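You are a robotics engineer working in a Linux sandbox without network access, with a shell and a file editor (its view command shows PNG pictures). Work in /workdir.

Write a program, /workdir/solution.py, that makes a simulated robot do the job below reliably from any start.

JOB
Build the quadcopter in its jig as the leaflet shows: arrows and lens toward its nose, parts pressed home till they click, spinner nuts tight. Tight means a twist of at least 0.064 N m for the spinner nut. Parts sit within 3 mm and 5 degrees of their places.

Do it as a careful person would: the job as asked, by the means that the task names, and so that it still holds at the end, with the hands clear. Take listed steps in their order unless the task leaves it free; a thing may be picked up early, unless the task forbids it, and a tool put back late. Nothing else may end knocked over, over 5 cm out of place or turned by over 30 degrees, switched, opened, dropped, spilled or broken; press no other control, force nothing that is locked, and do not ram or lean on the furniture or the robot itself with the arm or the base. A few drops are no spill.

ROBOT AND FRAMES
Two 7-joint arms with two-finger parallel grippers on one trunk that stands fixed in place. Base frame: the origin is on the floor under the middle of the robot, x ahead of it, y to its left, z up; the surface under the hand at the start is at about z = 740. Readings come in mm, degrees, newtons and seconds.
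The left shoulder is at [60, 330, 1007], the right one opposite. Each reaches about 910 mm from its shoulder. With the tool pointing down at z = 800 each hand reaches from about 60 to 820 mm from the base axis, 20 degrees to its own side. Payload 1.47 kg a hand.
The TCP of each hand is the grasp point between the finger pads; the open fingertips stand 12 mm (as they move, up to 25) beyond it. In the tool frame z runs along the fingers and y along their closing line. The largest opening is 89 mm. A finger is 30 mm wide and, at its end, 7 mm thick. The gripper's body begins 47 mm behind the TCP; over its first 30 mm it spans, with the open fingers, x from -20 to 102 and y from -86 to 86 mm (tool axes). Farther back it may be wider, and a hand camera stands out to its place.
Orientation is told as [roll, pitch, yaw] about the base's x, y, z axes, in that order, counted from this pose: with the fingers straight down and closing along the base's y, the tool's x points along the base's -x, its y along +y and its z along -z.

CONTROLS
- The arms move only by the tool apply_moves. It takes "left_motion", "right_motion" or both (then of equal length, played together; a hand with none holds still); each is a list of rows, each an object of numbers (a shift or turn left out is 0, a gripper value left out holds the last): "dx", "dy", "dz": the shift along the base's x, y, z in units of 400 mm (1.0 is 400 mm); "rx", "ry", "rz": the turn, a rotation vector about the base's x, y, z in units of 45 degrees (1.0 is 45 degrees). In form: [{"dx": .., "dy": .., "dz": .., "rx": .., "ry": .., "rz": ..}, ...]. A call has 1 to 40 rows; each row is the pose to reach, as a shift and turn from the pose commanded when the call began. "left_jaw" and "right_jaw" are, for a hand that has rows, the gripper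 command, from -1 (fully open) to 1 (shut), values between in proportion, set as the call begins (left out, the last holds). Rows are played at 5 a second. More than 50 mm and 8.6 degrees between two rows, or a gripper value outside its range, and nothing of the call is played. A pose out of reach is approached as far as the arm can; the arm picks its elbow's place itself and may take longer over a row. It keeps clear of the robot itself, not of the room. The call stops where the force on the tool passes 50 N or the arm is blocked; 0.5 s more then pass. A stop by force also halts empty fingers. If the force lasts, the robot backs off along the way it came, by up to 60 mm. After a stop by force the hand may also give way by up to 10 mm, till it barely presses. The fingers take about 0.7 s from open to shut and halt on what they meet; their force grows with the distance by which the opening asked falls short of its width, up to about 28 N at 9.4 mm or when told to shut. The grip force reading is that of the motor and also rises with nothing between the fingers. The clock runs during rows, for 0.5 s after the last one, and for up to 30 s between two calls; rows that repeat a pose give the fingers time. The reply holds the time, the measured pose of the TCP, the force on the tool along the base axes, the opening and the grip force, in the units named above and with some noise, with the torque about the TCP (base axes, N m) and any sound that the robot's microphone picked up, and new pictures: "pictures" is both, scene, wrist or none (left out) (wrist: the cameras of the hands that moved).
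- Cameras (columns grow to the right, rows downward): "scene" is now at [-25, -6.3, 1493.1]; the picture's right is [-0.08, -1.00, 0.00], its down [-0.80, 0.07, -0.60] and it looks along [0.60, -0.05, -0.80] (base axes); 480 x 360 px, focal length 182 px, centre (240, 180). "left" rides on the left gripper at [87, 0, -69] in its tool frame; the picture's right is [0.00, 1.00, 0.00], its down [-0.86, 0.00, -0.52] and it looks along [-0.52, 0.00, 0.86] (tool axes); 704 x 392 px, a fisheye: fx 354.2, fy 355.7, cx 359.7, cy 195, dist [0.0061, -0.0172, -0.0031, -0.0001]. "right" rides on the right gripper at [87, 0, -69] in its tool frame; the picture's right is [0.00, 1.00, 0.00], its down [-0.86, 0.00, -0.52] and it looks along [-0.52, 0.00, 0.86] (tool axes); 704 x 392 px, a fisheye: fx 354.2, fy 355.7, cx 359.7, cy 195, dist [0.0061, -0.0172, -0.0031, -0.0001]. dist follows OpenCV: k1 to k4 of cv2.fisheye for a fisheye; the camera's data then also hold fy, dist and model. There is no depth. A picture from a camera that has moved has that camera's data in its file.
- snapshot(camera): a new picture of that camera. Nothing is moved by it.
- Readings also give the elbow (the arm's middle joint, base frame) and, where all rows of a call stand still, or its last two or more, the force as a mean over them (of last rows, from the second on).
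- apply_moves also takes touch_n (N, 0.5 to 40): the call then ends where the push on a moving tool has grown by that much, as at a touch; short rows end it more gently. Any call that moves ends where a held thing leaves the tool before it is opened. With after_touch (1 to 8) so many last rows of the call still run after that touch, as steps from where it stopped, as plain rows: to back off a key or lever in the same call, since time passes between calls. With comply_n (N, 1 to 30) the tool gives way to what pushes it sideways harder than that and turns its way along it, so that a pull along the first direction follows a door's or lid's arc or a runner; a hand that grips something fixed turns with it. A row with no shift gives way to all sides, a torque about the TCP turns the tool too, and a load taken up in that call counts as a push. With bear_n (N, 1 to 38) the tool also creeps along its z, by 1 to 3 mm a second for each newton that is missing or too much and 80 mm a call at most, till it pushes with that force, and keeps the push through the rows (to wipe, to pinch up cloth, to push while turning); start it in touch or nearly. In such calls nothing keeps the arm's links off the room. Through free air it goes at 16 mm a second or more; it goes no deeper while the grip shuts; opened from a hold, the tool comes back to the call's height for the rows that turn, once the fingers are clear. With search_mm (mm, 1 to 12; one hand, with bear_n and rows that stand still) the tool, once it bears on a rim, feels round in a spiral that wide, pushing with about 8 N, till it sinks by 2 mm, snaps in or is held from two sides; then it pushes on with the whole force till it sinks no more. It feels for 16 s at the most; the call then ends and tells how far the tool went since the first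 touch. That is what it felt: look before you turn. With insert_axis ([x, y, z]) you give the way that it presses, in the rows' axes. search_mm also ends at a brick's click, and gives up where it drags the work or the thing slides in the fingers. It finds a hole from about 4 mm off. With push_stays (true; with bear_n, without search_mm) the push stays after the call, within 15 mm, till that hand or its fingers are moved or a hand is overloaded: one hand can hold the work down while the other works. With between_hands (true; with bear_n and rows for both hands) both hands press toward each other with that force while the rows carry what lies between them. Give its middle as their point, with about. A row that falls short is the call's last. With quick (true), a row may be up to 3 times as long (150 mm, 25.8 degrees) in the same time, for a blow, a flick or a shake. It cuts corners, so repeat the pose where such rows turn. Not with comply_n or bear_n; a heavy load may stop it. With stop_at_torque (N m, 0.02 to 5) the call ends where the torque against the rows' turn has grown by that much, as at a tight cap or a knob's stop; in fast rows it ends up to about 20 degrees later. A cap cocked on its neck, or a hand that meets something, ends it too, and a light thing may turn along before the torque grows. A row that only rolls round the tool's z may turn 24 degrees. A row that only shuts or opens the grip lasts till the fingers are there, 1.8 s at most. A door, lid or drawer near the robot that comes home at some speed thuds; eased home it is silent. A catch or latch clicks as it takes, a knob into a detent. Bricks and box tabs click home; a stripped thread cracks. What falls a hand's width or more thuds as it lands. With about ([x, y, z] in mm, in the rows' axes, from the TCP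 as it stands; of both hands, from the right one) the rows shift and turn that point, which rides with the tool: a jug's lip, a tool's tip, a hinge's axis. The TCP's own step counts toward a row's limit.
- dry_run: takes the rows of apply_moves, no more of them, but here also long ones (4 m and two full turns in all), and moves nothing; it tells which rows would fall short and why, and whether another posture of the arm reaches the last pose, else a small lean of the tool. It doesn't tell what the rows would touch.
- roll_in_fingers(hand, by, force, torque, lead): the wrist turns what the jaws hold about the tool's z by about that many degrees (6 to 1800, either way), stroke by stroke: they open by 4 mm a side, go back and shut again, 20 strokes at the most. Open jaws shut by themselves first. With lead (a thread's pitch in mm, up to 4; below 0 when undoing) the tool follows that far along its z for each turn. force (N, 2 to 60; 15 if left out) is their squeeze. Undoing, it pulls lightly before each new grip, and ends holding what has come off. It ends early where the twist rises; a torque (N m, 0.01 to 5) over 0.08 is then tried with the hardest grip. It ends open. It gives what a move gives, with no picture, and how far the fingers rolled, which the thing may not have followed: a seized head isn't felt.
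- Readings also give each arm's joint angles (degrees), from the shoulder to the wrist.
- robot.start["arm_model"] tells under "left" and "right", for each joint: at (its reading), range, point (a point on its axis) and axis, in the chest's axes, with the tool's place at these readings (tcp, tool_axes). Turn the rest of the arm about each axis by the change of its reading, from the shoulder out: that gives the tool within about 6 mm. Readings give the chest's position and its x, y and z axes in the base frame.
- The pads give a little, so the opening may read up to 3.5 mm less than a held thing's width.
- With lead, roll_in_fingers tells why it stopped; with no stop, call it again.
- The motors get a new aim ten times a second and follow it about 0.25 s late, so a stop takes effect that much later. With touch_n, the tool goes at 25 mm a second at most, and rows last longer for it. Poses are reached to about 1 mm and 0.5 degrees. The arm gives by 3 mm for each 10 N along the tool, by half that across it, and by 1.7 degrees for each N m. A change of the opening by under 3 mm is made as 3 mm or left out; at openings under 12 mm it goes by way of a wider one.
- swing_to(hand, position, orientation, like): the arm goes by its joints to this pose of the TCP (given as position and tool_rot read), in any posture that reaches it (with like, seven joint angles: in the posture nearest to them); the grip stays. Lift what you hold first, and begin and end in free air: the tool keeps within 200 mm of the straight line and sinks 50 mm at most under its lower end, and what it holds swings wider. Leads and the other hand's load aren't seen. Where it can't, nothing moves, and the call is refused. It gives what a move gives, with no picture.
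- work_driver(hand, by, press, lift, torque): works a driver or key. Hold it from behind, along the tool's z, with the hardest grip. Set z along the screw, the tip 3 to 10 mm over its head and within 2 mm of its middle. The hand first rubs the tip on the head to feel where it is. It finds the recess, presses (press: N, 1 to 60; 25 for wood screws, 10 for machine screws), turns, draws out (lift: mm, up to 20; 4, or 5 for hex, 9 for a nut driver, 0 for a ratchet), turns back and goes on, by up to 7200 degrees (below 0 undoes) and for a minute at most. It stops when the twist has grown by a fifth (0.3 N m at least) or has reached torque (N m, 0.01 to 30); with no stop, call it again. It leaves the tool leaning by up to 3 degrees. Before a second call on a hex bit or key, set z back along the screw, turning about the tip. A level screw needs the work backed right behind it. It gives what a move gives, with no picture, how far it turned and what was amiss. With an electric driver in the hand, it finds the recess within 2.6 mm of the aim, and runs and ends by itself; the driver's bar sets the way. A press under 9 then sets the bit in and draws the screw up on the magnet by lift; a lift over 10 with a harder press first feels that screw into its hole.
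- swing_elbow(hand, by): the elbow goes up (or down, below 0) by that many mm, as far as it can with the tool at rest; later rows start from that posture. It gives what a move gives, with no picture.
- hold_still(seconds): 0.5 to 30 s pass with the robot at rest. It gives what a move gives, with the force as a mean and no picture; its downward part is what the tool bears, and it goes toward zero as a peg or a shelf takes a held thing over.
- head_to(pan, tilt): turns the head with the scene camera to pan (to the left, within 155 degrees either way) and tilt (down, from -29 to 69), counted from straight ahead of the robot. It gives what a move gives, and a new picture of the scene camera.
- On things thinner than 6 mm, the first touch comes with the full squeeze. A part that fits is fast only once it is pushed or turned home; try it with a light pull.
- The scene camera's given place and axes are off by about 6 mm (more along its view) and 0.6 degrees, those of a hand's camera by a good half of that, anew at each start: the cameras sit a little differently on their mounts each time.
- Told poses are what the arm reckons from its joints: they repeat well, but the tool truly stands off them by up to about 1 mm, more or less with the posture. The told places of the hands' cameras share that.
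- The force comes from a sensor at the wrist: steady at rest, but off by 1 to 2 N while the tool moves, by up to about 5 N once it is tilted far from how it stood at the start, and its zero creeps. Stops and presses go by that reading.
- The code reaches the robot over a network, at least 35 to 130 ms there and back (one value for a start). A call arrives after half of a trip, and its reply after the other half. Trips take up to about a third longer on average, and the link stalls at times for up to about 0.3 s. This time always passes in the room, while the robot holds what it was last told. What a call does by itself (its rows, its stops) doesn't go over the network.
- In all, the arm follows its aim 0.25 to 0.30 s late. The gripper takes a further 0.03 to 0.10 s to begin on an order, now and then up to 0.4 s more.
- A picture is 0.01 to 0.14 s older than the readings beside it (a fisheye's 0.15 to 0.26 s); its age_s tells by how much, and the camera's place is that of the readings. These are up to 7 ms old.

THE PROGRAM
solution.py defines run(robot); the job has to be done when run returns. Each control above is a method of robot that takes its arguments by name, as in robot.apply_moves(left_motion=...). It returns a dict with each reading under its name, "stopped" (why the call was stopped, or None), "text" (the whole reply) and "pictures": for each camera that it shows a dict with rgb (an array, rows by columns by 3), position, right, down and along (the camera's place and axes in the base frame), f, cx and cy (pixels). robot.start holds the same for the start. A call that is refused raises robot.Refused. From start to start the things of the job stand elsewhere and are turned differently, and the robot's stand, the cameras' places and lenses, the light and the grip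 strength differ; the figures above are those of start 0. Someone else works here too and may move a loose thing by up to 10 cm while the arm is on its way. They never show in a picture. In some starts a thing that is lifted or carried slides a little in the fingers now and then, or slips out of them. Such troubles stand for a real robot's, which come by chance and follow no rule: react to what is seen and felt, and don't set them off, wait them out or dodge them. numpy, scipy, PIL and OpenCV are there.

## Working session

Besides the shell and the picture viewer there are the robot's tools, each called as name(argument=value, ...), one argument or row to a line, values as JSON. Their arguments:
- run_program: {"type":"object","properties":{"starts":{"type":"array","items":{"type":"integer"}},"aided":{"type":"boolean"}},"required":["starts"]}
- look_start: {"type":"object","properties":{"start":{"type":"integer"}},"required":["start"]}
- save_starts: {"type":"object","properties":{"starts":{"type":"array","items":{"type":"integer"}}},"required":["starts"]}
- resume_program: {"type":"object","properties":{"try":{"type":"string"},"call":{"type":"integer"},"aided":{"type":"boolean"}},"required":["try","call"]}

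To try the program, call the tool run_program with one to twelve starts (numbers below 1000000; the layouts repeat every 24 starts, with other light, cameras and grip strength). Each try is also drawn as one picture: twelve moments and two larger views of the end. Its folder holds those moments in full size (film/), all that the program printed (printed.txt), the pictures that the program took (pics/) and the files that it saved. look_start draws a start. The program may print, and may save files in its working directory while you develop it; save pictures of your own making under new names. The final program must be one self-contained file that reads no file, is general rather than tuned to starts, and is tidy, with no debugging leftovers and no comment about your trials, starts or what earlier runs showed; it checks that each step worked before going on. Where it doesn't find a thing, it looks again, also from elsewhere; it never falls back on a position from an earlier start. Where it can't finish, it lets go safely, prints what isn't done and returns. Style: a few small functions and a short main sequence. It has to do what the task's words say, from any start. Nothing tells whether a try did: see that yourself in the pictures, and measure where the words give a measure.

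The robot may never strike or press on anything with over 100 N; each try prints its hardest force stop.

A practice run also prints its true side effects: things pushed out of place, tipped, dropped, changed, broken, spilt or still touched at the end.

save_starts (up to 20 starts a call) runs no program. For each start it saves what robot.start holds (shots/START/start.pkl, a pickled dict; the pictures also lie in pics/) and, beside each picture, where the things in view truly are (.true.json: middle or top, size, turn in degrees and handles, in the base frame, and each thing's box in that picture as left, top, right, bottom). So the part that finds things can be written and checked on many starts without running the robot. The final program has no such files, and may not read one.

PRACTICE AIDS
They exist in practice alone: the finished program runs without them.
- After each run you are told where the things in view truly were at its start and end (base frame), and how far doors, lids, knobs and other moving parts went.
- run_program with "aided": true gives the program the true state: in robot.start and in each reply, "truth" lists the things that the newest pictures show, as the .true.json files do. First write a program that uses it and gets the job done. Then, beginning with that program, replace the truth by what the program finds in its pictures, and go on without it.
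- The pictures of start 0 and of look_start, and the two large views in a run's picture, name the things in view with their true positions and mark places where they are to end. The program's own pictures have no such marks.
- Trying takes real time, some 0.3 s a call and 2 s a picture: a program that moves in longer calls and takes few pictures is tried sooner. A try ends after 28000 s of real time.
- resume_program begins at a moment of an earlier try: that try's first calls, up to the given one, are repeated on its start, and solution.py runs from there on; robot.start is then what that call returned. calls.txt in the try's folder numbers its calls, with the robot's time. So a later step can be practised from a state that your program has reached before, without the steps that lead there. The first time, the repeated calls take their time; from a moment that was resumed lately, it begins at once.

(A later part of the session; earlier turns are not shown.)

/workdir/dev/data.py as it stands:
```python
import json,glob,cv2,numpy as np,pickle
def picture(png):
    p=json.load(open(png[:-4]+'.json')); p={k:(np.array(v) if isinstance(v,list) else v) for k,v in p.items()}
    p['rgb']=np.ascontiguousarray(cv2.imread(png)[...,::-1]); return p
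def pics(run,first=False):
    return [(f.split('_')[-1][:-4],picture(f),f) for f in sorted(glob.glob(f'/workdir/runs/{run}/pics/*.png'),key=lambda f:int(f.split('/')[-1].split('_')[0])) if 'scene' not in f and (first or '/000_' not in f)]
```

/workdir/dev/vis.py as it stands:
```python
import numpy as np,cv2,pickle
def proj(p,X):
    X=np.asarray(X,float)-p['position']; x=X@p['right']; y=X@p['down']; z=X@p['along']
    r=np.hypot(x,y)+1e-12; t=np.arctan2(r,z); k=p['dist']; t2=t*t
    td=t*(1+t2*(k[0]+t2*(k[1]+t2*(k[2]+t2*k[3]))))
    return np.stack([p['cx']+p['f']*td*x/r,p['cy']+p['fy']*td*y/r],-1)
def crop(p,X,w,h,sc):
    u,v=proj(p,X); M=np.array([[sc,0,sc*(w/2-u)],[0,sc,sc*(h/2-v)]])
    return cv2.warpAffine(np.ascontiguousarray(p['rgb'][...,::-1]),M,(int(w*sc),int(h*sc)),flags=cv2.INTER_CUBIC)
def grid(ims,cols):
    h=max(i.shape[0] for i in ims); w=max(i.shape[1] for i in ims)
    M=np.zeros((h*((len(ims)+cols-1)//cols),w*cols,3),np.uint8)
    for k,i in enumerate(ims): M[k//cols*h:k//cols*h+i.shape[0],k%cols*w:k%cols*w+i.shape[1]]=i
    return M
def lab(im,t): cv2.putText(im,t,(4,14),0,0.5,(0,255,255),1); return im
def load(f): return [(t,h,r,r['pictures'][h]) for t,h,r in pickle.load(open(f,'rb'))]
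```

```bash
cd /workdir; cat src/50_bench.py src/60_plan.py
```

```text
# ---------------------------------------------------------------- finding things on the table

PITCH = 3.0
GROUND = np.dstack(np.meshgrid(np.arange(270, 1000, PITCH), np.arange(-660, 600, PITCH), [TABLE], indexing="ij"))


class Thing:
    """Something whose shape and pose are known."""

    def __init__(self, shape, pose, kind=None):
        self.shape, self.pose, self.kind = shape, pose, kind
        self.views, self.seat, self.tumbled, self.lost = [], None, False, False

    @property
    def middle(self):
        return carry(self.pose, self.shape.middle)

    @property
    def core(self):
        return carry(self.pose, self.shape.solids[0].middle)

    @property
    def points(self):
        return carry(self.pose, self.shape.surface)

    def rests(self, heights):
        """The ways in which a part may lie: as it was supplied, or anyhow at these heights once it has been moved."""
        kind = self.kind
        return list(product([kind.supplied[0][0], *kind.tumbled], heights)) if self.tumbled else kind.supplied


def patches(views, colour, height, size):
    """The points at this height where the views show a patch of this colour and size, the clearest first."""
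    points = GROUND + height * UP
    total, weight = np.zeros(points.shape[:2]), 1e-3
    for view in views:
        pixels = view.pixels(LEVEL, points)
        trust = view.sample(view.clear, pixels) * (300 / view.range_to(points)) ** 4
        total, weight = total + trust * view.sample(view.maps[COLOURS.index(colour)], pixels) / 255, weight + trust
    contrast = blur(total / weight, size / PITCH) - blur(total / weight, 2.2 * size / PITCH)
    peaks = (contrast == ndimage.maximum_filter(contrast, int(2 * size / PITCH) + 5)) & (contrast > 0.2 * contrast.max())
    return points[peaks][np.argsort(-contrast[peaks])]


def lying_about(shape, point, rests, twins=ONE_WAY):
    """Poses in which a shape may rest with its first body at this point, at all headings."""
    poses = []
    for tilt, height in rests:
        x, y, _ = point - carry(tilt, shape.solids[0].middle)
        pose = shift(x, y, TABLE + height - carry(tilt, shape.corners)[:, 2].min()) @ tilt
        circle = 360 / len(twins) if abs(tilt[2, 2]) > 0.9 else 360
        poses += [nudge(pose, shape.solids[0].middle, (0, 0, 0, 0, 0, a))
                  for a in np.arange(0, circle, np.clip(500 / shape.radius, 6, 15))]
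    return poses


def find_frame(views):
    """The likeliest place of the frame, as (likeness, pose)."""
    return ranked([best_fit(nearest(views, point, 2), FRAME, lying_about(FRAME, point, [(UPRIGHT, 23)]), 24)
                   for point in patches(views, "grey", 28, 28)[:3]] + [(0, None)])[0]


def find_rack(views, frame):
    """The likeliest place of the propellers' rack, which lies along the frame, as (likeness, pose)."""
    about = [shift(*point - frame[:3, 3]) @ frame for point in patches(views, "wood", 0, 35)[:2]]
    trials = [shift(x) @ turn(z=a) for x in range(-120, 121, 30) for a in (-5, 0, 5)]
    return ranked([best_fit(nearest(views, pose[:3, 3], 4), RACK, [pose @ trial for trial in trials], 16)
                   for pose in about] + [(0, None)])[0]


def calibrate(views, frames):
    """Corrects how each camera sits on its hand, so that all views agree on the frame; returns the frame's pose."""
    hands = list(frames)
    views = [view for view in views if view.shows(frames[view.hand], FRAME.corners).mean() > 0.5]
    starts = [best_fit([view], FRAME, [frames[view.hand]], 12, ANYHOW)[1] for view in views]

    def place(values):
        for hand, mount in zip(hands, values[6:].reshape(-1, 6)):
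            hand.mount = shift(*mount[:3]) @ turn(*mount[3:])
        return nudge(frames[hands[0]], FRAME.middle, values)

    spread = [10, 10, 0.3, 0.05, 0.05, 3] + [5, 5, 5, 0.5, 0.5, 0.5] * len(hands)
    return place(adjust(views, FRAME, place, spread, (3, 2, 1.5, 1, 1, 1), starts))


def skyline(views):
    """The top of whatever stands on each spot of the table: the height from which bare table shows past it."""
    tops, bare = GROUND[::2, ::2].reshape(-1, 3).copy(), [view.bare() for view in views]
    rising = np.sum([view.shows(LEVEL, tops) for view in views], 0) > 0
    for _ in range(28):
        above = tops[rising] + 5 * UP
        rising[rising] = ~np.any([view.sample(mask, view.pixels(LEVEL, above)) for view, mask in zip(views, bare)], 0)
        tops[rising] += 10 * UP
    return tops[tops[:, 2] > TABLE]


def gap(points, others):
    """For each point, how far it is from the nearest of the others, seen from above."""
    return cKDTree(others[:, :2]).query(points[..., :2])[0] if len(others) else np.full(points.shape[:-1], 1e3)


def resting_fit(views, kind, point, rests, reach, leaning=False):
    """The pose of a part that lies about this point in one of these ways, as (likeness, pose)."""
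    return best_fit(nearest(views, point), kind.shape, lying_about(kind.shape, point, rests, kind.twins), reach, leaning=leaning)


def openness(views, point, radius):
    """The share of bare table round about this point."""
    ring = point + rod(radius, -12, -12)
    seen = [view.sample(view.plain, view.pixels(LEVEL, ring))[view.shows(LEVEL, ring)] for view in nearest(views, point)]
    return np.concatenate(seen + [[0]]).mean()


def candidates(views, kind, rests, near=None):
    """The places where a part of this kind may lie, as (likeness, pose), the likeliest first."""
    body = kind.shape.solids[0]
    spots = patches(views, body.colour, 12, np.clip(0.55 * body.radius, 6, 20))[:120]
    if body.colour in HUES:
        chosen = list(spots[:6])
    else:
        chosen = [spot for spot in spots if openness(views, spot, kind.shape.radius + 14) > 0.62][:12]
    if near is not None:
        chosen += sorted(spots, key=lambda spot: np.linalg.norm(spot - near))[:6]
    reach = np.clip(kind.shape.radius / 2, 7, 20)
    return ranked(resting_fit(views, kind, np.array(spot), rests, reach) for spot in set(map(tuple, chosen)))


# ---------------------------------------------------------------- planning

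CORNER = np.array([-100, -800])
LEAST_PLAY, USUAL_PLAY = 5, 10
SWING = np.array([50, 35, 35, 45, 60, 45, 150])
# Ways to bend a route, as changes of the joint angles: inward, upward, and by folding the arm. The smallest come first.
ARCHES = sorted((np.array([inward, -rise - 0.6 * fold, 0, fold, 0, 0, 0]) for inward, rise, fold
                 in product((0, 12, 25, -12), (0, 2, 4, 7, 10, 14, 19, 25, 32), (0, 12, 25, 45))), key=np.linalg.norm)


def lattice(spans, pitch):
    """Points all over the surface of a box."""
    points = np.array(list(product(*[np.linspace(a, b, int((b - a) / pitch) + 2) for a, b in spans])))
    return points[(np.isclose(points, points.min(0)) | np.isclose(points, points.max(0))).any(1)]


@cache
def gripper_points(opening, shut):
    """Points on the fingers, and points on the rest of the gripper."""
    boxes = gripper_boxes(opening, shut)
    return np.vstack([lattice(spans, 6.5) for spans in boxes[:4]]), np.vstack([lattice(spans, 18) for spans in boxes[4:]])


class Terrain:
    """How high things stand over each spot of the table, taken with a narrow and with a wide margin round them."""

    def __init__(self, bodies, tops):
        heights = np.full((1300, 1600), TABLE, np.float32)
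        heights[self.cells(tops)] = tops[:, 2]
        heights = cv2.dilate(heights, np.ones((7, 7), np.uint8))
        drawn = np.zeros_like(heights)
        for corners in sorted(bodies, key=lambda corners: corners[:, 2].max()):
            cv2.fillConvexPoly(drawn, cv2.convexHull(np.column_stack(self.cells(corners)[::-1])), corners[:, 2].max())
        heights = np.maximum(heights, drawn)
        self.narrow, self.wide = cv2.dilate(heights, disc(5)), cv2.dilate(heights, np.ones((19, 19), np.uint8))

    @staticmethod
    def cells(points):
        return tuple(np.clip(points[..., k] - CORNER[k] + 0.5, 0, end).astype(np.int32) for k, end in enumerate((1299, 1599)))

    def headroom(self, heights, poses, points):
        """For each pose, how far the points that ride with it stay above everything."""
        placed = points @ poses[:, :3, :3].transpose(0, 2, 1) + poses[:, None, :3, 3]
        return (placed[..., 2] - heights[self.cells(placed)]).min(1, initial=np.inf)

    def cost(self, side, poses, width):
        """How awkward it is to grip or let go something this wide at each tool pose; infinite where it can't be done."""
        costs = strain(side, poses)
        (tight, body), (fingers, _) = (gripper_points(width + play, width + 3) for play in (LEAST_PLAY, USUAL_PLAY))
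        for heights, points, least, price in ((self.wide, body, 6, np.inf), (self.narrow, tight, 0.45, np.inf),
                                              (self.narrow, fingers, 0.45, 0.5), (self.wide, fingers, 0.45, 0.4)):
            open_still = np.flatnonzero(np.isfinite(costs))
            costs[open_still[self.headroom(heights, poses[open_still], points) < least]] += price
        return costs

    def opening(self, pose, width):
        """How wide to open the fingers at this pose, round something this wide."""
        fingers = gripper_points(width + USUAL_PLAY, width + 3)[0]
        return width + (USUAL_PLAY if self.headroom(self.narrow, pose[None], fingers)[0] > 0 else LEAST_PLAY)


Grips = namedtuple("Grips", "tools widths tips costs central")


@cache
def grips(name):
    """The ways to hold a kind of part: tool poses in its axes, the corners of the fingertips, and how poor each is."""
    kind, rows = KINDS[name], []
    tilts = sorted({*range(-180, 180, 10), *range(-25, 26, 10)})
    for rank, (axis, corners) in enumerate(kind.pinches):
        width, middle = np.ptp(corners[:, "xyz".index(axis)]), corners.mean(0)
        face = lattice(zip(corners.min(0), corners.max(0)), 4)
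        closing = {"y": LEVEL, "x": turn(z=90), "z": turn(x=90)}[axis]
        for tilt, side in product(tilts, ONE_WAY if kind.twins is ROUND else TWO_WAYS):
            toward = shift(*middle) @ closing @ side @ turn(y=tilt) @ DOWN
            x, _, z = carry(inverse(toward), face).T
            for across, depth in product((0, -5, 5, -8, 8, -11, 11), (-4, -2, 0, 1, 2, 3, 4, 5, 7, 9)):
                within = np.clip(np.minimum(15 - abs(x - across), depth - z), 0, 4) / 4
                if within.max() > 0.7 and within.mean() > 0.15:
                    tips = toward @ shift(across, 0, depth)
                    rows.append((tips @ shift(z=-fingertips(width)), width, carry(tips, box(30.6, width + LEAST_PLAY + 14, 0)),
                                 0.3 * rank + 2 * (1 - within.mean()) ** 2 + (across / 14) ** 2, abs(middle[0]) < 10))
    return Grips(*map(np.array, zip(*rows)))


def leaning_costs(pose, choice, most):
    """For each of the grips on a part at this pose, the cost of its lean; infinite if too steep or too low."""
    leans = lean(pose @ choice.tools)
    return np.where((carry(pose, choice.tips)[..., 2].min(1) > TABLE + 0.45) & (leans < most + 1), (leans / most) ** 2, np.inf)


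Move = namedtuple("Move", "cost hand start grip width end")


def plan_move(hand, terrain, part, ends, most_leans, extra=0.0, central=False):
    """The best way for a hand to take a part to one of these poses, which all have the same tilt; or None."""
    tools, widths, _, costs, _ = choice = grips(part.kind.name)
    starts = np.array([part.pose @ twin for twin in part.kind.twins])
    costs = costs + np.where(choice.central >= central, leaning_costs(ends[0], choice, most_leans[1]), np.inf)
    costs = costs + [leaning_costs(start, choice, most_leans[0]) for start in starts]
    which, grip = np.nonzero(np.isfinite(costs))
    costs = costs[which, grip] + strain(hand.side, starts[which] @ tools[grip])
    order = np.argsort(costs)[:np.isfinite(costs).sum()]
    tried, moves = set(), []
    for batch in np.array_split(order, len(order) // 250 + 1):
        for width in set(widths[grip[batch]]):
            some = batch[widths[grip[batch]] == width]
            costs[some] += terrain.cost(hand.side, starts[which[some]] @ tools[grip[some]], width)
        for k in batch[np.argsort(costs[batch])]:
            if np.isfinite(costs[k]) and grip[k] not in tried and len(moves) < 12:
                tried.add(grip[k])
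                there = terrain.cost(hand.side, ends @ tools[grip[k]], widths[grip[k]]) + extra
                if np.isfinite(there.min()):
                    moves.append(Move(costs[k] + there.min(), hand, starts[which[k]], tools[grip[k]], widths[grip[k]],
                                      ends[there.argmin()]))
        if moves or len(tried) > 400:
            break
    return cheapest(moves)


def cheapest(moves):
    return min(filter(None, moves), key=lambda move: move.cost, default=None)


def backed_off(side, terrain, pose, points):
    """The nearest pose above or behind this one where the arm is at ease and well clear of everything."""
    poses = np.array([shift(*far * unit(UP - back * pose[:3, 2])) @ pose for far in range(0, 220, 12) for back in (0, 1, 9)])
    room = terrain.headroom(terrain.wide, poses, points)
    return poses[np.argmax(np.minimum(room, 24) - 100 * np.isinf(strain(side, poses)))]


def plan_route(hand, terrain, goal, load):
    """A way to the goal that is clear of everything: where to back off to, and the joint angles to pass from there."""
    side, points = hand.side, np.vstack([*gripper_points(10 * np.ceil(hand.opening / 10), 0), load])
    ends = np.array([backed_off(side, terrain, pose, points) for pose in (hand.aim, goal)])
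    (a, b), enough = joint_angles(side, ends)[0], min(16, terrain.headroom(terrain.wide, ends, points).min() - 3)
    routes = []
    for arch in ARCHES:
        corners = [a, *[a + (b - a) * share + arch for share in (0.1, 0.9) if arch.any()], b]
        stops = np.vstack([a, *[np.linspace(p, q, int(abs((q - p) / SWING).max()) + 2)[1:] for p, q in pairwise(corners)]])
        poses = np.array([tool_pose(side, angles) for p, q in pairwise(stops) for angles in np.linspace(p, q, 12)])
        routes.append((terrain.headroom(terrain.wide, poses, points).min(), stops[1:]))
        if routes[-1][0] > enough:
            break
    room, stops = ranked(routes)[0]
    if room < min(5, enough) or np.isinf(strain(side, ends[1])):
        raise Setback(f"no clear way was found for the {side} hand")
    return ends[0], stops


def follow(hand, goal, start, stops):
    """Takes a route. Its long run goes by the joints, which keeps the elbow up."""
    if distance(hand.aim, start) > 1:
        hand.move(start)
    for angles in stops:
        hand.swing(tool_pose(hand.side, angles), angles)
    if distance(hand.aim, goal) > 0.3 or twist(hand.aim, goal) > 0.2:
        hand.move(goal)


def viewpoints(hand, point, ranges=(215, 250), rolls=(0, 35, -35, 70, -70, 110, -110)):
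    """Tool poses from which the hand's camera looks straight at a point, the better ones first."""
    poses = [(facing(hand.side, point, tilt, roll), span) for span, roll, tilt in product(ranges, rolls, (20, 31, 10, 42, 55))]
    return np.array([shift(*point - carry(pose @ hand.lens, span * UP)) @ pose for pose, span in poses])


def stances(hand, point, depth):
    """Nearly upright tool poses whose axis runs through a point this far beyond the TCP."""
    return np.array([facing(hand.side, point, tilt, roll) @ shift(z=-depth)
                     for tilt, roll in product((0, 2, 4, 6, 9, 12), range(-150, 151, 15))])
```

```bash
cd /workdir; cat src/70_work.py src/80_build.py
```

```text
# ---------------------------------------------------------------- the bench

SURE, CLOSE = 0.4, 255
PERCHES = (0, 6, 10, 20, 28, 40, 58)
SURVEYS = [((480, 330), (770, 330), (770, 70), (480, 70)), ((400, 200), (620, 300), (700, 180), (620, 20))]


class Bench:
    """The two hands, and what is known of the table."""

    def __init__(self, robot):
        self.hands = [Hand(robot, side) for side in SHOULDERS]
        self.frame, self.fixtures = None, []
        self.parts, self.views, self.clutter = [], [], np.zeros((0, 3))
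        self.bounds = box((0, 1000), 900, 0)

    def others(self, part):
        return [other for other in self.parts if other is not part and not other.lost]

    def terrain(self, hand, but=None, more=()):
        """What is in a hand's way: the things on the table, the other hand at home, and all beyond the kit's area."""
        bodies = [carry(thing.pose, solid.corners) for thing in (*self.fixtures, *self.others(but), *more)
                  for solid in thing.shape.solids]
        (_, right, _), (back, left, _) = self.bounds.min(0), self.bounds.max(0)
        idle = next(other.home for other in self.hands if other is not hand)
        bodies += [box((back, 2000), 2000, 4000), box(4000, (left, 1000), 4000), box(4000, (-1000, right), 4000),
                   box((-400, 110), 190, 2000) + idle[:3, 3]]
        return Terrain(bodies, self.clutter)

    def travel(self, hand, goal, part=None, hold=None):
        """Takes a hand to the goal, with the part that it holds, once the other hand is out of the way."""
        for other in self.hands:
            if other is not hand and distance(other.pose, other.home) > 30:
                follow(other, other.home, *plan_route(other, self.terrain(other), other.home, np.zeros((0, 3))))
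        load = carry(hold, part.shape.surface[::4]) if part else np.zeros((0, 3))
        follow(hand, goal, *plan_route(hand, self.terrain(hand, part), goal, load))

    def nearest_first(self, point):
        return sorted(self.hands, key=lambda hand: np.linalg.norm(point - SHOULDERS[hand.side]))

    def gaze(self, point, hands=None, besides=(), **choices):
        """A close view of a point, from another side than these views; as a list that is empty if there is none."""
        for hand in hands or self.nearest_first(point):
            poses, terrain = viewpoints(hand, point, **choices), self.terrain(hand)
            room = terrain.headroom(terrain.wide, poses, np.vstack(gripper_points(FULL_OPENING, 0)))
            for pose in poses[(strain(hand.side, poses) < 0.7) & (room > 25)]:
                if all(angle((pose @ hand.lens)[:3, 2], point - view.camera[:3, 3]) > 32 for view in besides):
                    self.travel(hand, pose)
                    return [hand.look()]
        return []

    def survey(self, spots):
        """Views of the whole table from high above. Each hand starts and ends at home."""
        views = []
        for hand in self.hands:
            hand.grip(FULL_OPENING)
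            pictures = []
            for x, y in spots:
                hand.swing(viewpoints(hand, np.array([x, y * np.sign(hand.home[1, 3]), TABLE]), [380], [0])[1])
                pictures.append(hand.picture())
            hand.swing(hand.home)
            colours = np.vstack([picture["rgb"][20:240:4, 100:600:4] for picture in pictures]) + 1.0
            hand.cast = np.median(colours / colours.mean(2, keepdims=True), (0, 1)).astype(np.float32)
            views += [View(hand, picture, hand.opening) for picture in pictures]
        return views

    def go_home(self):
        for hand in self.hands:
            if distance(hand.pose, hand.home) > 30:
                self.travel(hand, hand.home)

    def map_table(self, frames):
        """Sets the cameras right on the frame, and maps the rack and whatever else stands about."""
        self.frame = Thing(FRAME, calibrate(self.views, frames))
        self.fixtures = [self.frame, Thing(JIG, self.frame.pose)]
        self.views = [View(view.hand, view.picture, view.opening) for view in self.views]
        score, pose = find_rack([view.without(self.fixtures) for view in self.views], self.frame.pose)
        if score < SURE:
            raise Setback("the propellers' rack was not found")
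        self.fixtures.append(Thing(RACK, pose))
        self.clutter = skyline(self.views)
        self.claim(*self.fixtures)

    def claim(self, *things):
        """Takes known things off the map of unknown ones."""
        self.clutter = self.clutter[gap(self.clutter, np.vstack([thing.points for thing in things])) > 13]

    def get_bearings(self):
        for hand in self.hands:
            hand.swing(raised(hand.home, 50))
        for spots in SURVEYS:
            self.views += self.survey(spots)
            fits = {hand: find_frame([view for view in self.views if view.hand is hand]) for hand in self.hands}
            if all(score > 0.3 for score, _ in fits.values()):
                break
        else:
            raise Setback("the frame was not found")
        self.map_table({hand: pose for hand, (_, pose) in fits.items()})
        for hand, rolls in product(self.hands, ((-85, -60, -30), (85, 60, 30))):
            self.views += self.gaze(self.frame.middle, [hand], rolls=rolls)
        self.map_table(dict.fromkeys(self.hands, self.frame.pose))

    def seen_apart(self, views, part):
        """The views, blind to the things that might be taken for a part, but not to those that it may lie on."""
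        if part.tumbled:
            return [view.without([other for other in self.others(part) if other.kind is part.kind]) for view in views]
        return [view.without(self.fixtures[:2 if part.kind.supplied is ON_RACK else 3] + self.others(part)) for view in views]

    def examine(self, part, point, reach):
        """Looks from close by whether a part lies about this point. If it does, notes its pose and tells so."""
        kind = part.kind
        for count in range(1 + part.tumbled):
            close = [view for view in nearest(self.views, point) if view.range_to(point) < CLOSE]
            self.views += self.gaze(point, besides=close) if len(close) <= count else []
        around = np.vstack([thing.points for thing in self.fixtures + self.others(part)])
        rests = part.rests(PERCHES if gap(point, around) < kind.shape.radius else [0])
        views = nearest(self.views, point)
        score, pose = resting_fit(self.seen_apart(views, part), kind, point, rests, reach, len({z for _, z in rests}) > 1)
        if score > SURE:
            part.pose, part.views, part.lost = pose, views[:2], False
            self.claim(part)
        return score > SURE

    def search(self, part):
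        """Looks for a part in the views at hand and checks the likeliest places; tells whether it is found."""
        shape, near = part.shape, part.middle if part.tumbled else None
        fits = candidates(self.seen_apart(self.views, part), part.kind, part.rests([0]), near)
        points = [carry(pose, shape.solids[0].middle) for score, pose in fits if score > 0.7 * SURE]
        if part.tumbled:
            points = [point for point in points if (np.clip(point, self.bounds.min(0), self.bounds.max(0)) == point)[:2].all()]
        return any(self.examine(part, point, max(6, shape.radius / 4)) for point in points[:3])

    def find(self, part):
        """Finds a part, looking again and from elsewhere if need be."""
        for spots in (None, *SURVEYS):
            if spots:
                self.go_home()
                self.views = self.survey(spots)
            if self.search(part):
                return
        raise Setback(f"the {part.kind.name} was not found")

    def take_stock(self):
        """Finds every part of the kit, those with a colour of their own first."""
        for name, _ in sorted(SEATS, key=lambda seat: KINDS[seat[0]].shape.solids[0].colour not in HUES):
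            part = Thing(KINDS[name].shape, None, KINDS[name])
            self.find(part)
            self.parts.append(part)
        area = [thing.middle + box(200, 200, 0) for thing in self.parts]
        self.bounds, self.views = np.vstack([*area, self.frame.middle + box(500, 1140, 0)]), []

    def sight(self, part, view):
        """Corrects the pose of a part by a new view of it."""
        views, expected = self.seen_apart([view, *part.views], part), part.pose
        quarters = range(0, 360 // len(part.kind.twins), 90)
        score, pose = best_fit(views[:1], part.shape, [expected @ turn(z=a) for a in quarters], 6)
        part.lost = score < SURE
        if part.lost:
            raise Setback("it does not lie where it was expected")
        unmoved = distance(pose, expected) < 2 and twist(pose, expected) < 6
        part.pose, part.views = refine(views, part.shape, pose) if unmoved else pose, [view]

    def recover(self, part):
        """Finds a part that is not where it was."""
        self.views = self.gaze(part.middle * (1, 1, 0) + TABLE * UP, ranges=(300, 250))
        self.find(part)

    def free_spots(self, part, hand, seat):
        """Bare spots of the table in front of the robot, handy for this hand and for the one nearest the seat."""
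        spots = np.array(list(product(range(350, 560, 20), range(-340, 341, 20), [TABLE])))
        taken = np.vstack([self.clutter, *[thing.points for thing in self.fixtures + self.others(part)]])
        room = gap(spots, taken) - part.shape.radius
        reach = [np.linalg.norm(spots - SHOULDERS[one.side], axis=1) for one in (hand, self.nearest_first(seat[:3, 3])[0])]
        costs = sum(((span - 500) / 130) ** 2 for span in reach) + (np.clip(70 - room, 0, None) / 35) ** 2
        costs += np.linalg.norm(spots - part.middle, axis=1) / 500 + (np.clip(430 - spots[:, 0], 0, None) / 90) ** 2
        chosen = []
        for k in np.argsort(costs):
            if room[k] > 25 and len(chosen) < 5 and all(np.linalg.norm(spots[k] - spots[j]) > 70 for j in chosen):
                chosen.append(k)
        return spots[chosen], costs[chosen]

    def plan_fitting(self, part, seat):
        """The best move that takes a part straight to its seat, or None."""
        ends = np.array([self.frame.pose @ seat @ twin for twin in part.kind.twins])
        leans = (50, 65 if part.kind.name == "antenna" else 20)
        return cheapest(plan_move(hand, self.terrain(hand, part), part, ends, leans, central=True) for hand in self.hands)

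    def plan_staging(self, part, seat, more=()):
        """The best move that sets a part down at a free spot, as nearly upright as it can be got; or None."""
        kind, seat = part.kind, self.frame.pose @ seat
        tilts = sorted([kind.supplied[0][0], *kind.tumbled], key=lambda tilt: -tilt[2, 2])
        choices = [(hand, self.terrain(hand, part, more), *self.free_spots(part, hand, seat)) for hand in self.hands]
        for tilt in (tilts[0], *kind.rocking, *tilts[1:]):
            rest, moves = lying_about(kind.shape, np.zeros(3), [(tilt, 0)])[0], []
            for hand, terrain, spots, costs in choices:
                ends = np.array([shift(x, y) @ turn(z=a) @ rest for x, y, _ in spots for a in range(0, 360, 20)])
                askew = [min(twist(end @ twin, seat) for twin in kind.twins[::len(kind.twins) // 4 or 1]) for end in ends]
                moves.append(plan_move(hand, terrain, part, ends, (65, 70), 0.5 * costs.repeat(18) + np.array(askew) / 180))
            if any(moves):
                return cheapest(moves)
        return None


# ---------------------------------------------------------------- building

PUSHES, FIRM_PUSHES = (16, 20, 24), (20, 26, 32)
NUT_TORQUE, NUT_LEAD, NUT_WIDTH = 0.1, 0.8, 15.6
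ATTEMPTS = 12


def topple(hand, propeller):
    """Tips over a propeller that stands on edge between the fingers, by pushing the top of its hub sideways."""
    tool = shift(*propeller.middle[:2], TABLE + 10.5 + fingertips(35)) @ turn(z=heading(hand.pose[:3, 1]) - 90) @ DOWN
    hand.move(raised(hand.aim, 4), raised(tool, 4), pace=10, opening=35)
    hand.settle(tool)
    hand.move(tool @ shift(y=26), pace=3)
    propeller.pose = shift(*8 * tool[:3, 1]) @ propeller.pose


class Builder(Bench):
    """The steps of the work. Each raises a Setback where it fails, with the hand empty and clear."""

    def pick(self, part, move):
        """Takes hold of a part, once a last look has shown it in its place; returns its pose in the tool's axes."""
        hand, grip, part.pose = move.hand, move.grip, move.start
        opening = self.terrain(hand, part).opening(part.pose @ grip, move.width)
        hand.grip(opening)
        self.travel(hand, part.pose @ grip @ shift(z=-STANDOFF))
        self.sight(part, hand.look())
        if distance(part.pose, move.start) > 4 or twist(part.pose, move.start) > 10:
            raise Setback("it has shifted")
        tool, part.lost = part.pose @ grip, True
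        hand.settle(tool @ shift(z=-30))
        hand.feel(tool[:3, 3] - hand.pose[:3, 3], 5)
        least = move.width if abs(grip[0, 3]) < 12 or part.kind.supplied is not ON_RACK else 0
        if distance(hand.pose, tool) > 2.5 or not hand.close_on(least, move.width):
            hand.withdraw(opening)
            raise Setback("the fingers did not get hold of it")
        across, _, deeper = (inverse(tool) @ hand.pose)[:3, 3]
        part.lost, part.views = False, []
        return shift(-across, 0, -deeper) @ inverse(grip)

    def handle(self, part, move, finish):
        """Picks a part up and finishes the move with it. If that fails, the part is put back where it was."""
        hand, hold = move.hand, self.pick(part, move)
        try:
            hand.move(raised(hand.aim, 25), pace=15)
            finish(part, move, hold)
        except Setback:
            if hand.holding:
                self.put_back(part, move, hold)
            elif hand.dropped:
                part.pose, part.lost, part.tumbled = hand.pose @ hold, True, True
            hand.load = None
            raise

    def put_back(self, part, move, hold):
        hand, part.lost, part.tumbled = move.hand, True, True
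        try:
            hand.move(raised(hand.aim, 25), pace=15)
            self.set_down(part, move._replace(end=move.start), hold)
        except Setback:
            if hand.holding:
                hand.feel(-hand.pose[2, 3] * UP + TABLE * UP)
                hand.withdraw(move.width + USUAL_PLAY)
            part.pose = hand.pose @ hold

    def set_down(self, part, move, hold):
        """Sets a held part down, and looks how it has come to rest."""
        hand, tool = move.hand, move.end @ inverse(hold)
        self.travel(hand, raised(tool, 20), part, hold)
        hand.feel(tool[:3, 3] - hand.pose[:3, 3] - 0.5 * UP, 3)
        hand.grip(self.terrain(hand, part).opening(tool, move.width))
        part.pose, part.tumbled, part.lost = move.end, True, True
        if part.kind.supplied is ON_RACK and abs(move.end[2, 2]) < 0.5 and move.end is not move.start:
            topple(hand, part)
        hand.withdraw()
        self.views = [hand.look()]
        self.examine(part, part.core, 12)

    def frame_seen(self, view, *hiding):
        """The pose of the frame as this view has it, which takes in the small errors of the arm and the camera."""
        fitted = [part for part in self.parts if part.seat is not None]
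        return refine([view.without([*fitted, *hiding])], FRAME, self.frame.pose, (1, 1, 0.2, 0.05, 0.05, 0.3))

    def in_hand(self, part, hand, view, hold):
        """How a held part sits in the fingers by this view: as it was gripped, or slid from there."""
        shape, pose, axes = part.shape, hand.pose @ hold, hand.pose
        spin = 4 if part.kind.supplied is ON_RACK else 0.5
        if spin > 1:
            pose = scan([view], shape, [pose @ turn(z=a) for a in range(-24, 25, 4)], 0)[0][1]
        firm = refine([view], shape, pose, (1.5, 0.7, 0.2, 0.3, 1, spin), axes)
        trials = [nudge(pose, shape.middle, (0, 0, z, 0, a, 0), axes) for z in (2, 4, 7, 10) for a in (-12, -6, 0, 6, 12)]
        slid = refine([view], shape, scan([view], shape, trials, 2.4, axes[:3, :2].T)[0][1], (1, 0.7, 2, 0.3, 4, spin), axes)
        score, pose = ranked([(likeness([view], shape, firm)[0] + 0.04, firm), (likeness([view], shape, slid)[0], slid)])[0]
        if score < 0.6 * SURE:
            raise Setback("it is not in the fingers as it was gripped")
        return inverse(hand.pose) @ pose

    def fit(self, part, move, hold):
        """Brings a held part over its seat, lines it up by a picture, and presses it home."""
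        hand, kind, seat = move.hand, part.kind, inverse(self.frame.pose) @ move.end
        self.travel(hand, raised(move.end, kind.entry + 12) @ inverse(hold), part, hold)
        view = hand.look()
        hold = self.in_hand(part, hand, view, hold)
        tool = self.frame_seen(view, Thing(part.shape, hand.pose @ hold)) @ seat @ inverse(hold)
        short = lambda: not hand.clicked and hand.pose[2, 3] - tool[2, 3] > (6.8 if kind.name == "nut" else 2.8)
        hand.settle(raised(tool, kind.entry + 3))
        zero, hand.clicked = hand.force[2], False
        hand.feel(-(kind.entry + 4) * UP)
        if short():
            hand.press([12], zero, search_mm=4)
        if short() or hand.dropped:
            raise Setback("it did not go into its seat")
        if kind.name != "nut" and not hand.clicked:
            hand.press(PUSHES if kind.clicks else PUSHES[1:2], zero)
        hand.withdraw(self.terrain(hand, part).opening(tool, move.width))
        part.pose, part.seat = move.end, seat
        self.secure(part, hand)

    def secure(self, part, hand):
        """Sees to it that a part which is in its seat is fast there."""
        try:
            if part.kind.name == "nut":
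                self.tighten(part)
            elif not hand.clicked and (self.offset_seen(part, [hand.look()]) > 2 or part.kind.clicks):
                if not self.push_home(part) and self.offset_seen(part, self.gaze(part.middle)) > 2:
                    raise Setback("it does not sit home")
        except Setback:
            part.seat, part.lost, part.tumbled = None, True, True
            raise

    def offset_seen(self, part, views):
        """How far above its seat the views show a part."""
        seat = (self.frame_seen(views[0]) if views else self.frame.pose) @ part.seat
        score, pose = best_fit(views, part.shape, [raised(seat, z) for z in (0, 2, 4, 7)], 1.2, (0.4, 0.4, 3, 1, 1, 2))
        if score < 0.7 * SURE:
            raise Setback("it is not to be seen in its seat")
        return pose[2, 3] - seat[2, 3]

    def take_stance(self, part, point, depth, width, rolls=(0,)):
        """Brings a hand over a fitted part, along a line through this point; returns the hand and its pose at work."""
        choices = []
        for hand in self.hands:
            poses, terrain = stances(hand, point, fingertips(width) - depth), self.terrain(hand, part)
            costs = np.mean([terrain.cost(hand.side, poses @ turn(z=roll), width) for roll in rolls], 0) + (lean(poses) / 4) ** 2
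            choices.append((costs.min() + distance(hand.pose, part.pose) / 500, hand, poses[costs.argmin()]))
        cost, hand, tool = min(choices, key=lambda choice: choice[0])
        if not np.isfinite(cost):
            raise Setback("no hand can get at it")
        hand.grip(width and width + 8)
        self.travel(hand, tool @ shift(z=-STANDOFF))
        tool = self.frame_seen(hand.look()) @ inverse(self.frame.pose) @ tool
        hand.settle(tool @ shift(z=-18))
        return hand, tool

    def push_home(self, part):
        """Presses on a fitted part with the shut fingers; tells whether it clicked."""
        hand, _ = self.take_stance(part, carry(part.pose, part.shape.corners[:, 2].max() * UP), -3, 0)
        zero, hand.clicked = hand.force[2], False
        hand.feel(-35 * UP)
        hand.press(FIRM_PUSHES, zero)
        hand.withdraw()
        return hand.clicked

    def tighten(self, nut):
        """Screws a nut down its shaft until the twist has risen to the torque."""
        hand, tool = self.take_stance(nut, carry(nut.pose, 10 * UP), 4, NUT_WIDTH, range(-90, 91, 30))
        hand.settle(tool)
        tight = hand.screw(NUT_TORQUE, NUT_LEAD)
        hand.withdraw()
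        if not tight:
            raise Setback("it did not come tight")

    def make_room(self, part):
        """Moves the nearest loose neighbour of a part out of the way."""
        for other in sorted(self.others(part), key=lambda other: gap(other.points, part.points).min()):
            move = other.seat is None and gap(other.points, part.points).min() < 45 and self.plan_staging(other, LEVEL)
            if move:
                return self.handle(other, move, self.set_down)
        part.lost = True
        raise Setback("no way to grip it was found")

    def persist(self, part, step):
        """Repeats a step with a part until the step tells that it is done."""
        for _ in range(ATTEMPTS):
            try:
                for lost in [other for other in self.parts if other.lost]:
                    self.recover(lost)
                if step():
                    return
            except Setback as setback:
                print(f"Trying the {part.kind.name} again: {setback}.")
        raise Setback(f"the {part.kind.name} could not be fitted")

    def install(self, part, seat):
        """One move toward having the part in its seat; tells whether it is there."""
        if move := self.plan_fitting(part, seat):
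            self.handle(part, move, self.fit)
        elif move := self.plan_staging(part, seat):
            self.handle(part, move, self.set_down)
        else:
            self.make_room(part)
        return part.seat is not None

    def fetch_early(self, part):
        """Moves a part to the front if the parts that are fitted before it would keep the hands from it."""
        last = max(k for k, (name, _) in enumerate(SEATS) if name == part.kind.name)
        earlier = [Thing(KINDS[name].shape, self.frame.pose @ seat) for name, seat in SEATS[:last]]
        if gap(part.middle, self.frame.points) < 110 and not self.plan_staging(part, LEVEL, earlier):
            if move := self.plan_staging(part, LEVEL):
                self.handle(part, move, self.set_down)
        return True

    def build(self, step):
        """Does one step of the leaflet. Parts that lie on top of others go first, each to the nearest free seat."""
        free = list(step)
        while free:
            pairs = [(part, k) for part in self.parts for k, (name, _) in enumerate(free)
                     if part.seat is None and part.kind.name == name]
            part, k = min(pairs, key=lambda pair: distance(pair[0].pose, self.frame.pose @ free[pair[1]][1]) - 100 * pair[0].middle[2])
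            seat = free.pop(k)[1]
            self.persist(part, lambda: self.install(part, seat))

    def stand_down(self):
        """Takes the hands clear, and tells what is left to do."""
        for hand in self.hands:
            with suppress(Setback):
                hand.move(raised(hand.aim, 40))
        with suppress(Setback):
            self.go_home()
        left = Counter(name for name, _ in SEATS) - Counter(part.kind.name for part in self.parts if part.seat is not None)
        print(f"Not fitted: {', '.join(f'{n} x {name}' for name, n in left.items())}." if left else "The quadcopter is built.")


def run(robot):
    builder = Builder(robot)
    try:
        builder.get_bearings()
        builder.take_stock()
        for part in builder.parts:
            builder.persist(part, lambda: builder.fetch_early(part))
        for step in LEAFLET:
            builder.build(step)
    except Setback as setback:
        print(f"Stopped: {setback}.")
    builder.stand_down()
```

```bash
cd /workdir; cat dev/log.py dev/env.py dev/res.sh dev/lg dev/build.sh; ls dev; ls runs/033_start0 | head -30
```

```text
# ---- development logging (not part of the final program)
import pickle, time, traceback, builtins
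np.set_printoptions(precision=1,suppress=True,linewidth=200)
_F=open('log.txt','w'); _S=dict(clock=0,calls=0,pics=0,t0=time.time(),truth=[],b=None); _V=[]; _T={}
def log(*a): _F.write(f"[{_S['clock']:.0f}s c{_S['calls']}] "+' '.join(str(x) for x in a)+'\n'); _F.flush()
def print(*a): log('PRINT',*a,(d6(_S['goal'],_S['h'].pose),_S['h'].reply[_S['h'].side+'_joint angles']) if 'short' in a[0] else ''); builtins.print(f"c{_S['calls']}",*a)
def m6(M): return np.r_[M[:3,3],turn_between(np.eye(4),M)].round(1)
def d6(a,b): return np.r_[b[:3,3]-a[:3,3],turn_between(a,b)].round(1)
def pdesc(p): return f"{p.kind.name}@{p.middle.round(1) if p.pose is not None else None} tilt{angle(p.pose[:3,2],UP) if p.pose is not None else 0:.0f}"
def tr(p,at=None):
    at=p.middle if at is None else at
    T=[t for t in _S['truth'] if p.kind.name in t['name'] and 'whip' not in t['name']]
    if not T: return ''
    t=min(T,key=lambda t:np.linalg.norm(at-t['centre'])); return f"truth{np.array(t['centre'])} yaw{t['yaw']} tilt{t['tilt']}"
import functools
def wrap(cls,name,before=None,after=None):
    f=getattr(cls,name) if cls else globals()[name]
    @functools.wraps(f)
    def g(*a,**k):
        if before: before(*a,**k)
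        r=f(*a,**k)
        if after: after(r,*a,**k)
        return r
    if cls: setattr(cls,name,g)
    else: globals()[name]=g
def _note(r,h,reply):
    _S['clock']=reply['clock']; _S['calls']+=1
    if reply.get('truth') and reply.get('pictures'): _S['truth']=reply['truth']
    if reply.get('pictures'): _S['pics']+=1
    if h.stopped and 'changed by as much' not in h.stopped: log('  STOP',h.side,h.stopped.partition(': ')[2][:60] or h.stopped[:60],h.pose[:3,3],h.force,h.opening)
    if reply.get('heard'): log('  heard',reply['heard'])
wrap(Hand,'note',after=_note)
def hs(h): return f"{h.pose[:3,3]} F{h.force} w{h.opening}"
wrap(Hand,'feel',after=lambda r,h,*a,**k:log('  feel',r,hs(h)))
wrap(Hand,'press',after=lambda r,h,*a,**k:log('  press',a,k,h.clicked,_S.get('f'),hs(h)))
def _play(r,h,*a,**k):
    if k.get('bear_n',0)>8: _S['f']=(round(k['bear_n']),h.force[2])
wrap(Hand,'play',after=_play)
wrap(Hand,'close_on',after=lambda r,h,l,w:log('  close',r,w,hs(h)))
wrap(Hand,'screw',before=lambda h,*a:log('  screw from',hs(h),'lean',lean(h.pose).round()),after=lambda r,h,*a:log('  screw',r,hs(h),h.reply[h.side+'_moment'],h.reply['text'].partition('fingers rolled')[2][:30].replace('\n',' ')))
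wrap(Hand,'settle',before=lambda h,g:_S.update(goal=g,h=h))
def _look(v,h): _V.append((_S['calls'],h.side,v.picture,h.opening,h.pose,h.mount,h.cast,h.lens)); _T[_S['calls']]=h.reply.get('truth')
wrap(Hand,'look',after=_look)
def _st(b):
    pickle.dump(dict(frame=b.frame.pose,rack=b.fixtures[2].pose,clutter=b.clutter,bounds=b.bounds,hands=[(h.mount,h.cast,h.lens,h.load) for h in b.hands],parts=[(p.kind.name,p.pose,p.seat,p.tumbled,p.lost) for p in b.parts]),open(f"state_{_S['calls']-2}.pkl",'wb'))
wrap(Builder,'install',before=lambda b,p,s:(_st(b),log('INSTALL',pdesc(p),'seat',s[:3,3],'call',_S['calls']-2)))
wrap(Builder,'handle',before=lambda b,p,m,f:log(' move',f.__name__,pdesc(p),m.hand.side,f'lean {lean(m.start@m.grip):.0f}>{lean(m.end@m.grip):.0f} w{m.width:.0f} cost{m.cost:.1f} end',m.end[:3,3],f'tilt{angle(m.end[:3,2],UP):.0f} tip',carry(m.grip,fingertips(m.width)*UP)))
wrap(Bench,'sight',before=lambda b,p,v:_S.update(p0=p.pose),after=lambda r,b,p,v:log('  sight',d6(_S['p0'],p.pose),f'{likeness([v],p.shape,p.pose)[0]:.2f}',pdesc(p),tr(p)))
wrap(Builder,'in_hand',after=lambda r,b,p,h,v,hold:log('  in hand',d6(hold,r),f'{likeness([v],p.shape,h.pose@r)[0]:.2f}',carry(h.pose@r,p.shape.middle),tr(p,h.pose[:3,3])))
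wrap(Builder,'frame_seen',after=lambda r,b,*a:log('  frame',d6(b.frame.pose,r)))
wrap(Builder,'offset_seen',after=lambda r,b,p,v:log(f'  offset {r:.1f} {likeness(v,p.shape,p.pose)[0]:.2f}',p.middle,tr(p)))
wrap(Hand,'withdraw',before=lambda h,*a:log('  withdraw; from aim',(h.pose[:3,3]-_S.get('goal',h.pose)[:3,3])))
wrap(None,'resting_fit',after=lambda r,*a,**k:_S.update(rf=r))
wrap(Bench,'examine',after=lambda r,b,p,pt,_:log('  examine',r,pdesc(p) if r else (p.kind.name,pt),f"{_S['rf'][0]:.2f}",tr(p,pt)))
wrap(Bench,'map_table',after=lambda r,b,f:log('frame',m6(b.frame.pose),'rack',m6(inverse(b.frame.pose)@b.fixtures[2].pose),[m6(h.mount) for h in b.hands]))
wrap(Builder,'push_home',before=lambda b,p:log(' push home'))
wrap(Builder,'__init__',after=lambda r,b,robot:_S.update(b=b))
def resume(robot,path):
    d=pickle.load(open(path,'rb')); b=Builder.__new__(Builder); b.hands=[]; _S['b']=b
    for side,(mount,cast,lens,load) in zip(SHOULDERS,d['hands']):
        h=Hand.__new__(Hand); h.robot,h.side,h.aim,h.mount,h.cast,h.lens,h.load=robot,side,LEVEL,mount,cast,lens,None
        h.clicked=False; h.note(robot.start); h.home=shift(*SHOULDERS[side])@shift(290)@OUTWARD; b.hands.append(h)
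    b.frame,b.clutter,b.bounds,b.parts,b.views=Thing(FRAME,d['frame']),d['clutter'],d['bounds'],[],[]; b.fixtures=[b.frame,Thing(JIG,d['frame']),Thing(RACK,d['rack'])]
    for name,pose,seat,tumbled,lost in d['parts']:
        p=Thing(KINDS[name].shape,pose,KINDS[name]); p.seat,p.tumbled,p.lost=seat,tumbled,lost; b.parts.append(p)
    _S['calls']=int(path.split('_')[-1][:-4])+2
    return b
_run=run
def run(robot):
    try:
        if robot.start['clock']>5:
            b=resume(robot,RESUME)
            for step in LEAFLET:
                b.build([(n,s) for n,s in step if not any(p.seat is not None and p.kind.name==n and distance(p.seat,s)<1 for p in b.parts)])
            b.stand_down()
        else: _run(robot)
    except Exception:
        log(traceback.format_exc()); builtins.print(traceback.format_exc()[-120:])
    log('END real',round(time.time()-_S['t0']),'cpu',round(time.process_time()),'pics',_S['pics'])
    pickle.dump([(c,s,{k:v for k,v in p.items() if k!='rgb'},*r) for c,s,p,*r in _V],open('views.pkl','wb')); pickle.dump(_T,open('truth.pkl','wb'))
VERBOSE=False
class Spy:
    def __init__(s,r): s.r=r; s.Refused=r.Refused; s.start=r.start
    def __getattr__(s,n):
        f=getattr(s.r,n)
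        def g(**k):
            side=k.get('hand') or ('left' if 'left_motion' in k else 'right')
            try: r=f(**k)
            except s.Refused as e: log('  REFUSED',n,str(e)[:200],np.round(k.get('position',0)),np.round(k.get('like',0))); raise
            q=np.array(r[side+'_joint angles'])
            if VERBOSE or (n=='swing_to' and abs(q-k['like']).max()>25): log('   ',n,len(k.get(side+'_motion',[])),np.round(r[side+'_position']),q.round(),np.round(k.get('like',0)),np.round(r[side+'_elbow']))
            return r
        return g
_run2=run
def run(robot): _run2(Spy(robot))
import sys,glob,time,pickle,json,os; sys.path.insert(0,'/workdir/dev')
os.environ['OPENBLAS_NUM_THREADS']='1'
for f in sorted(glob.glob('/workdir/src/*.py')): exec(compile(open(f).read(),f,'exec'))
cv2.setNumThreads(1)
from vis import grid,lab,load
from data import pics,picture
np.set_printoptions(precision=2,suppress=True,linewidth=200,legacy='1.25')
class FakeHand:
    def __init__(s,side,mount=None): s.side=side; s.mount=np.eye(4) if mount is None else mount; s.lens=shift(86.7,0,-68.8)@turn(y=-31.14)@turn(z=90); s.cast=None; s.opening=89
def castof(P):
    A=np.array([p['rgb'][20:240:4,100:600:4] for p in P]).reshape(-1,3).astype('f')+1; return np.median(A/A.mean(1,keepdims=True),0)
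def m6(M): return np.r_[M[:3,3],turn_between(np.eye(4),M)]
def draw(v,items,centre=None,w=120,h=120,sc=2,text=''):
    u,vv=v.pixels(np.eye(4),np.array(centre,float)) if centre is not None else (352,196)
    if centre is None: w,h=704,392
    M=np.array([[sc,0,sc*(w/2-u)],[0,sc,sc*(h/2-vv)]])
    im=cv2.warpAffine(np.ascontiguousarray(v.picture['rgb'][...,::-1]),M,(int(w*sc),int(h*sc)),flags=cv2.INTER_CUBIC)
    im=np.clip(im.astype('f')*max(1,210/max(30,np.percentile(im,99))),0,255).astype('u1')
    for sh,pose in items:
        for q in v.outline(sh,pose)[1]@M[:,:2].T+M[:,2]: cv2.circle(im,(int(q[0]*16),int(q[1]*16)),10,(255,255,0),-1,cv2.LINE_AA,4)
    return lab(im,text)
def truths(n): return json.load(open(f'/workdir/shots/{n%24}/pics/000_scene.true.json'))['things']
def runviews(run):
    """call -> function giving the View"""
    F={tuple(np.round(json.load(open(f))['position'],1)):f[:-5]+'.png' for f in sorted(glob.glob(f'/workdir/runs/{run}/pics/*.json')) if 'true' not in f}
    K=np.array(list(F)); names=list(F.values()); out={}
    for c,s,meta,op,pose,mount,cast,lens in pickle.load(open(f'/workdir/runs/{run}/views.pkl','rb')):
        def make(s=s,meta=meta,op=op,pose=pose,mount=mount,cast=cast,lens=lens):
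            h=FakeHand(s,mount); h.cast,h.lens,h.pose,h.opening=cast,lens,pose,op
            return View(h,dict(meta,rgb=picture(names[np.linalg.norm(K-meta['position'],axis=1).argmin()])['rgb']),op)
        out[c]=make
    return out
def state(run,call):
    c=max(k for k in [int(f.split('_')[-1][:-4]) for f in glob.glob(f'/workdir/runs/{run}/state_*')] if k<=call)
    d=pickle.load(open(f'/workdir/runs/{run}/state_{c}.pkl','rb')); b=Builder.__new__(Builder); b.hands=[]
    for side,(mount,cast,lens,load) in zip(SHOULDERS,d['hands']):
        h=FakeHand(side,mount); h.cast,h.lens=cast,lens; h.aim=h.pose=h.home=shift(*SHOULDERS[side])@shift(290)@OUTWARD; b.hands.append(h)
    b.frame,b.clutter,b.bounds,b.parts,b.views=Thing(FRAME,d['frame']),d['clutter'],d['bounds'],[],[]; b.fixtures=[b.frame,Thing(JIG,d['frame']),Thing(RACK,d['rack'])]
    for name,pose,seat,tumbled,lost in d['parts']:
        p=Thing(KINDS[name].shape,pose,KINDS[name]); p.seat,p.tumbled,p.lost=seat,tumbled,lost; b.parts.append(p)
    return b
def terms(v,shape,pose):
    _,pixels,normals,colours,ends=v.outline(shape,pose); F=shape.faces(v.eye(pose)); sh=v.shows(pose,F[0])
    T=[(pixels,edge_map(normals),1+ends,0.5),(pixels+3.5*normals,colours,ends,-0.3),*(v.mirror_terms if shape is NUT else v.paint_terms)(shape,pose,*(c[sh] for c in F))]
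    return np.array([w*(v.sample(v.maps,at,[np.broadcast_to(m,len(at))])*s).sum()/255/max(s.sum(),2) for at,m,s,w in T])
#!/bin/bash
# res.sh run call [python line] : builds a solution that resumes from that state
cd /workdir; python - "$1" "$2" "$3" <<'P' > /tmp/res.py
import sys,base64
d=open(f'runs/{sys.argv[1]}/state_{sys.argv[2]}.pkl','rb').read()
print("import base64\nRESUME='state_%s.pkl'\nopen(RESUME,'wb').write(base64.b64decode(%r))"%(sys.argv[2],base64.b64encode(d)))
print(sys.argv[3])
P
dev/build.sh dev/log.py /tmp/res.py
#!/bin/bash
# lg run from_call to_call
awk -v a=$2 -v b=$3 '{c=$2; gsub(/[^0-9]/,"",c)} /^\[/ && c+0>=a && c+0<=b' /workdir/runs/$1/log.txt | sed 's/^\[[0-9]*s //; s/  */ /g; s/\[ /[/g; s/\. / /g; s/\.\]/]/g; s/-0\([] ]\)/0\1/g' | cut -c1-${4:-200}
#!/bin/bash
# build.sh [extra files...] : concatenates src and the given dev files into solution.py
cd /workdir; cat src/*.py "$@" > solution.py; python -c "import ast;ast.parse(open('solution.py').read())"; wc -l solution.py
ba.py
build.sh
cal1.pkl
cal_0.pkl
cal_1.pkl
cal_10.pkl
cal_11.pkl
cal_1b.pkl
cal_2.pkl
cal_3.pkl
cal_4.pkl
cal_5.pkl
cal_6.pkl
cal_7.pkl
cal_8.pkl
cal_9.pkl
data.py
env.py
last.sh
lg
lib0.py
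lib1.py
log.py
m1.py
m2.py
m3.py
m4.py
meas.py
mont.py
res.sh
summ.py
t1.py
t2.py
t3.py
t4.py
t5.py
t6.py
t7.py
t8.py
t9.py
u1.py
u2.py
u3.py
u4.py
u5.py
u6.py
vis.py
world_0.pkl
world_1.pkl
world_10.pkl
world_11.pkl
world_2.pkl
world_3.pkl
world_4.pkl
world_5.pkl
world_6.pkl
world_7.pkl
world_8.pkl
world_9.pkl
x1.py
x2.py
x3.py
x4.py
x_survey.py
xlib.py
calls.txt
film
film.png
log.txt
pics
printed.txt
solution.py
state_109.pkl
state_130.pkl
state_152.pkl
state_176.pkl
state_202.pkl
state_226.pkl
state_242.pkl
state_272.pkl
state_302.pkl
state_324.pkl
state_350.pkl
state_373.pkl
state_402.pkl
state_431.pkl
state_457.pkl
state_488.pkl
state_508.pkl
state_530.pkl
state_554.pkl
state_584.pkl
state_610.pkl
state_640.pkl
state_670.pkl
```

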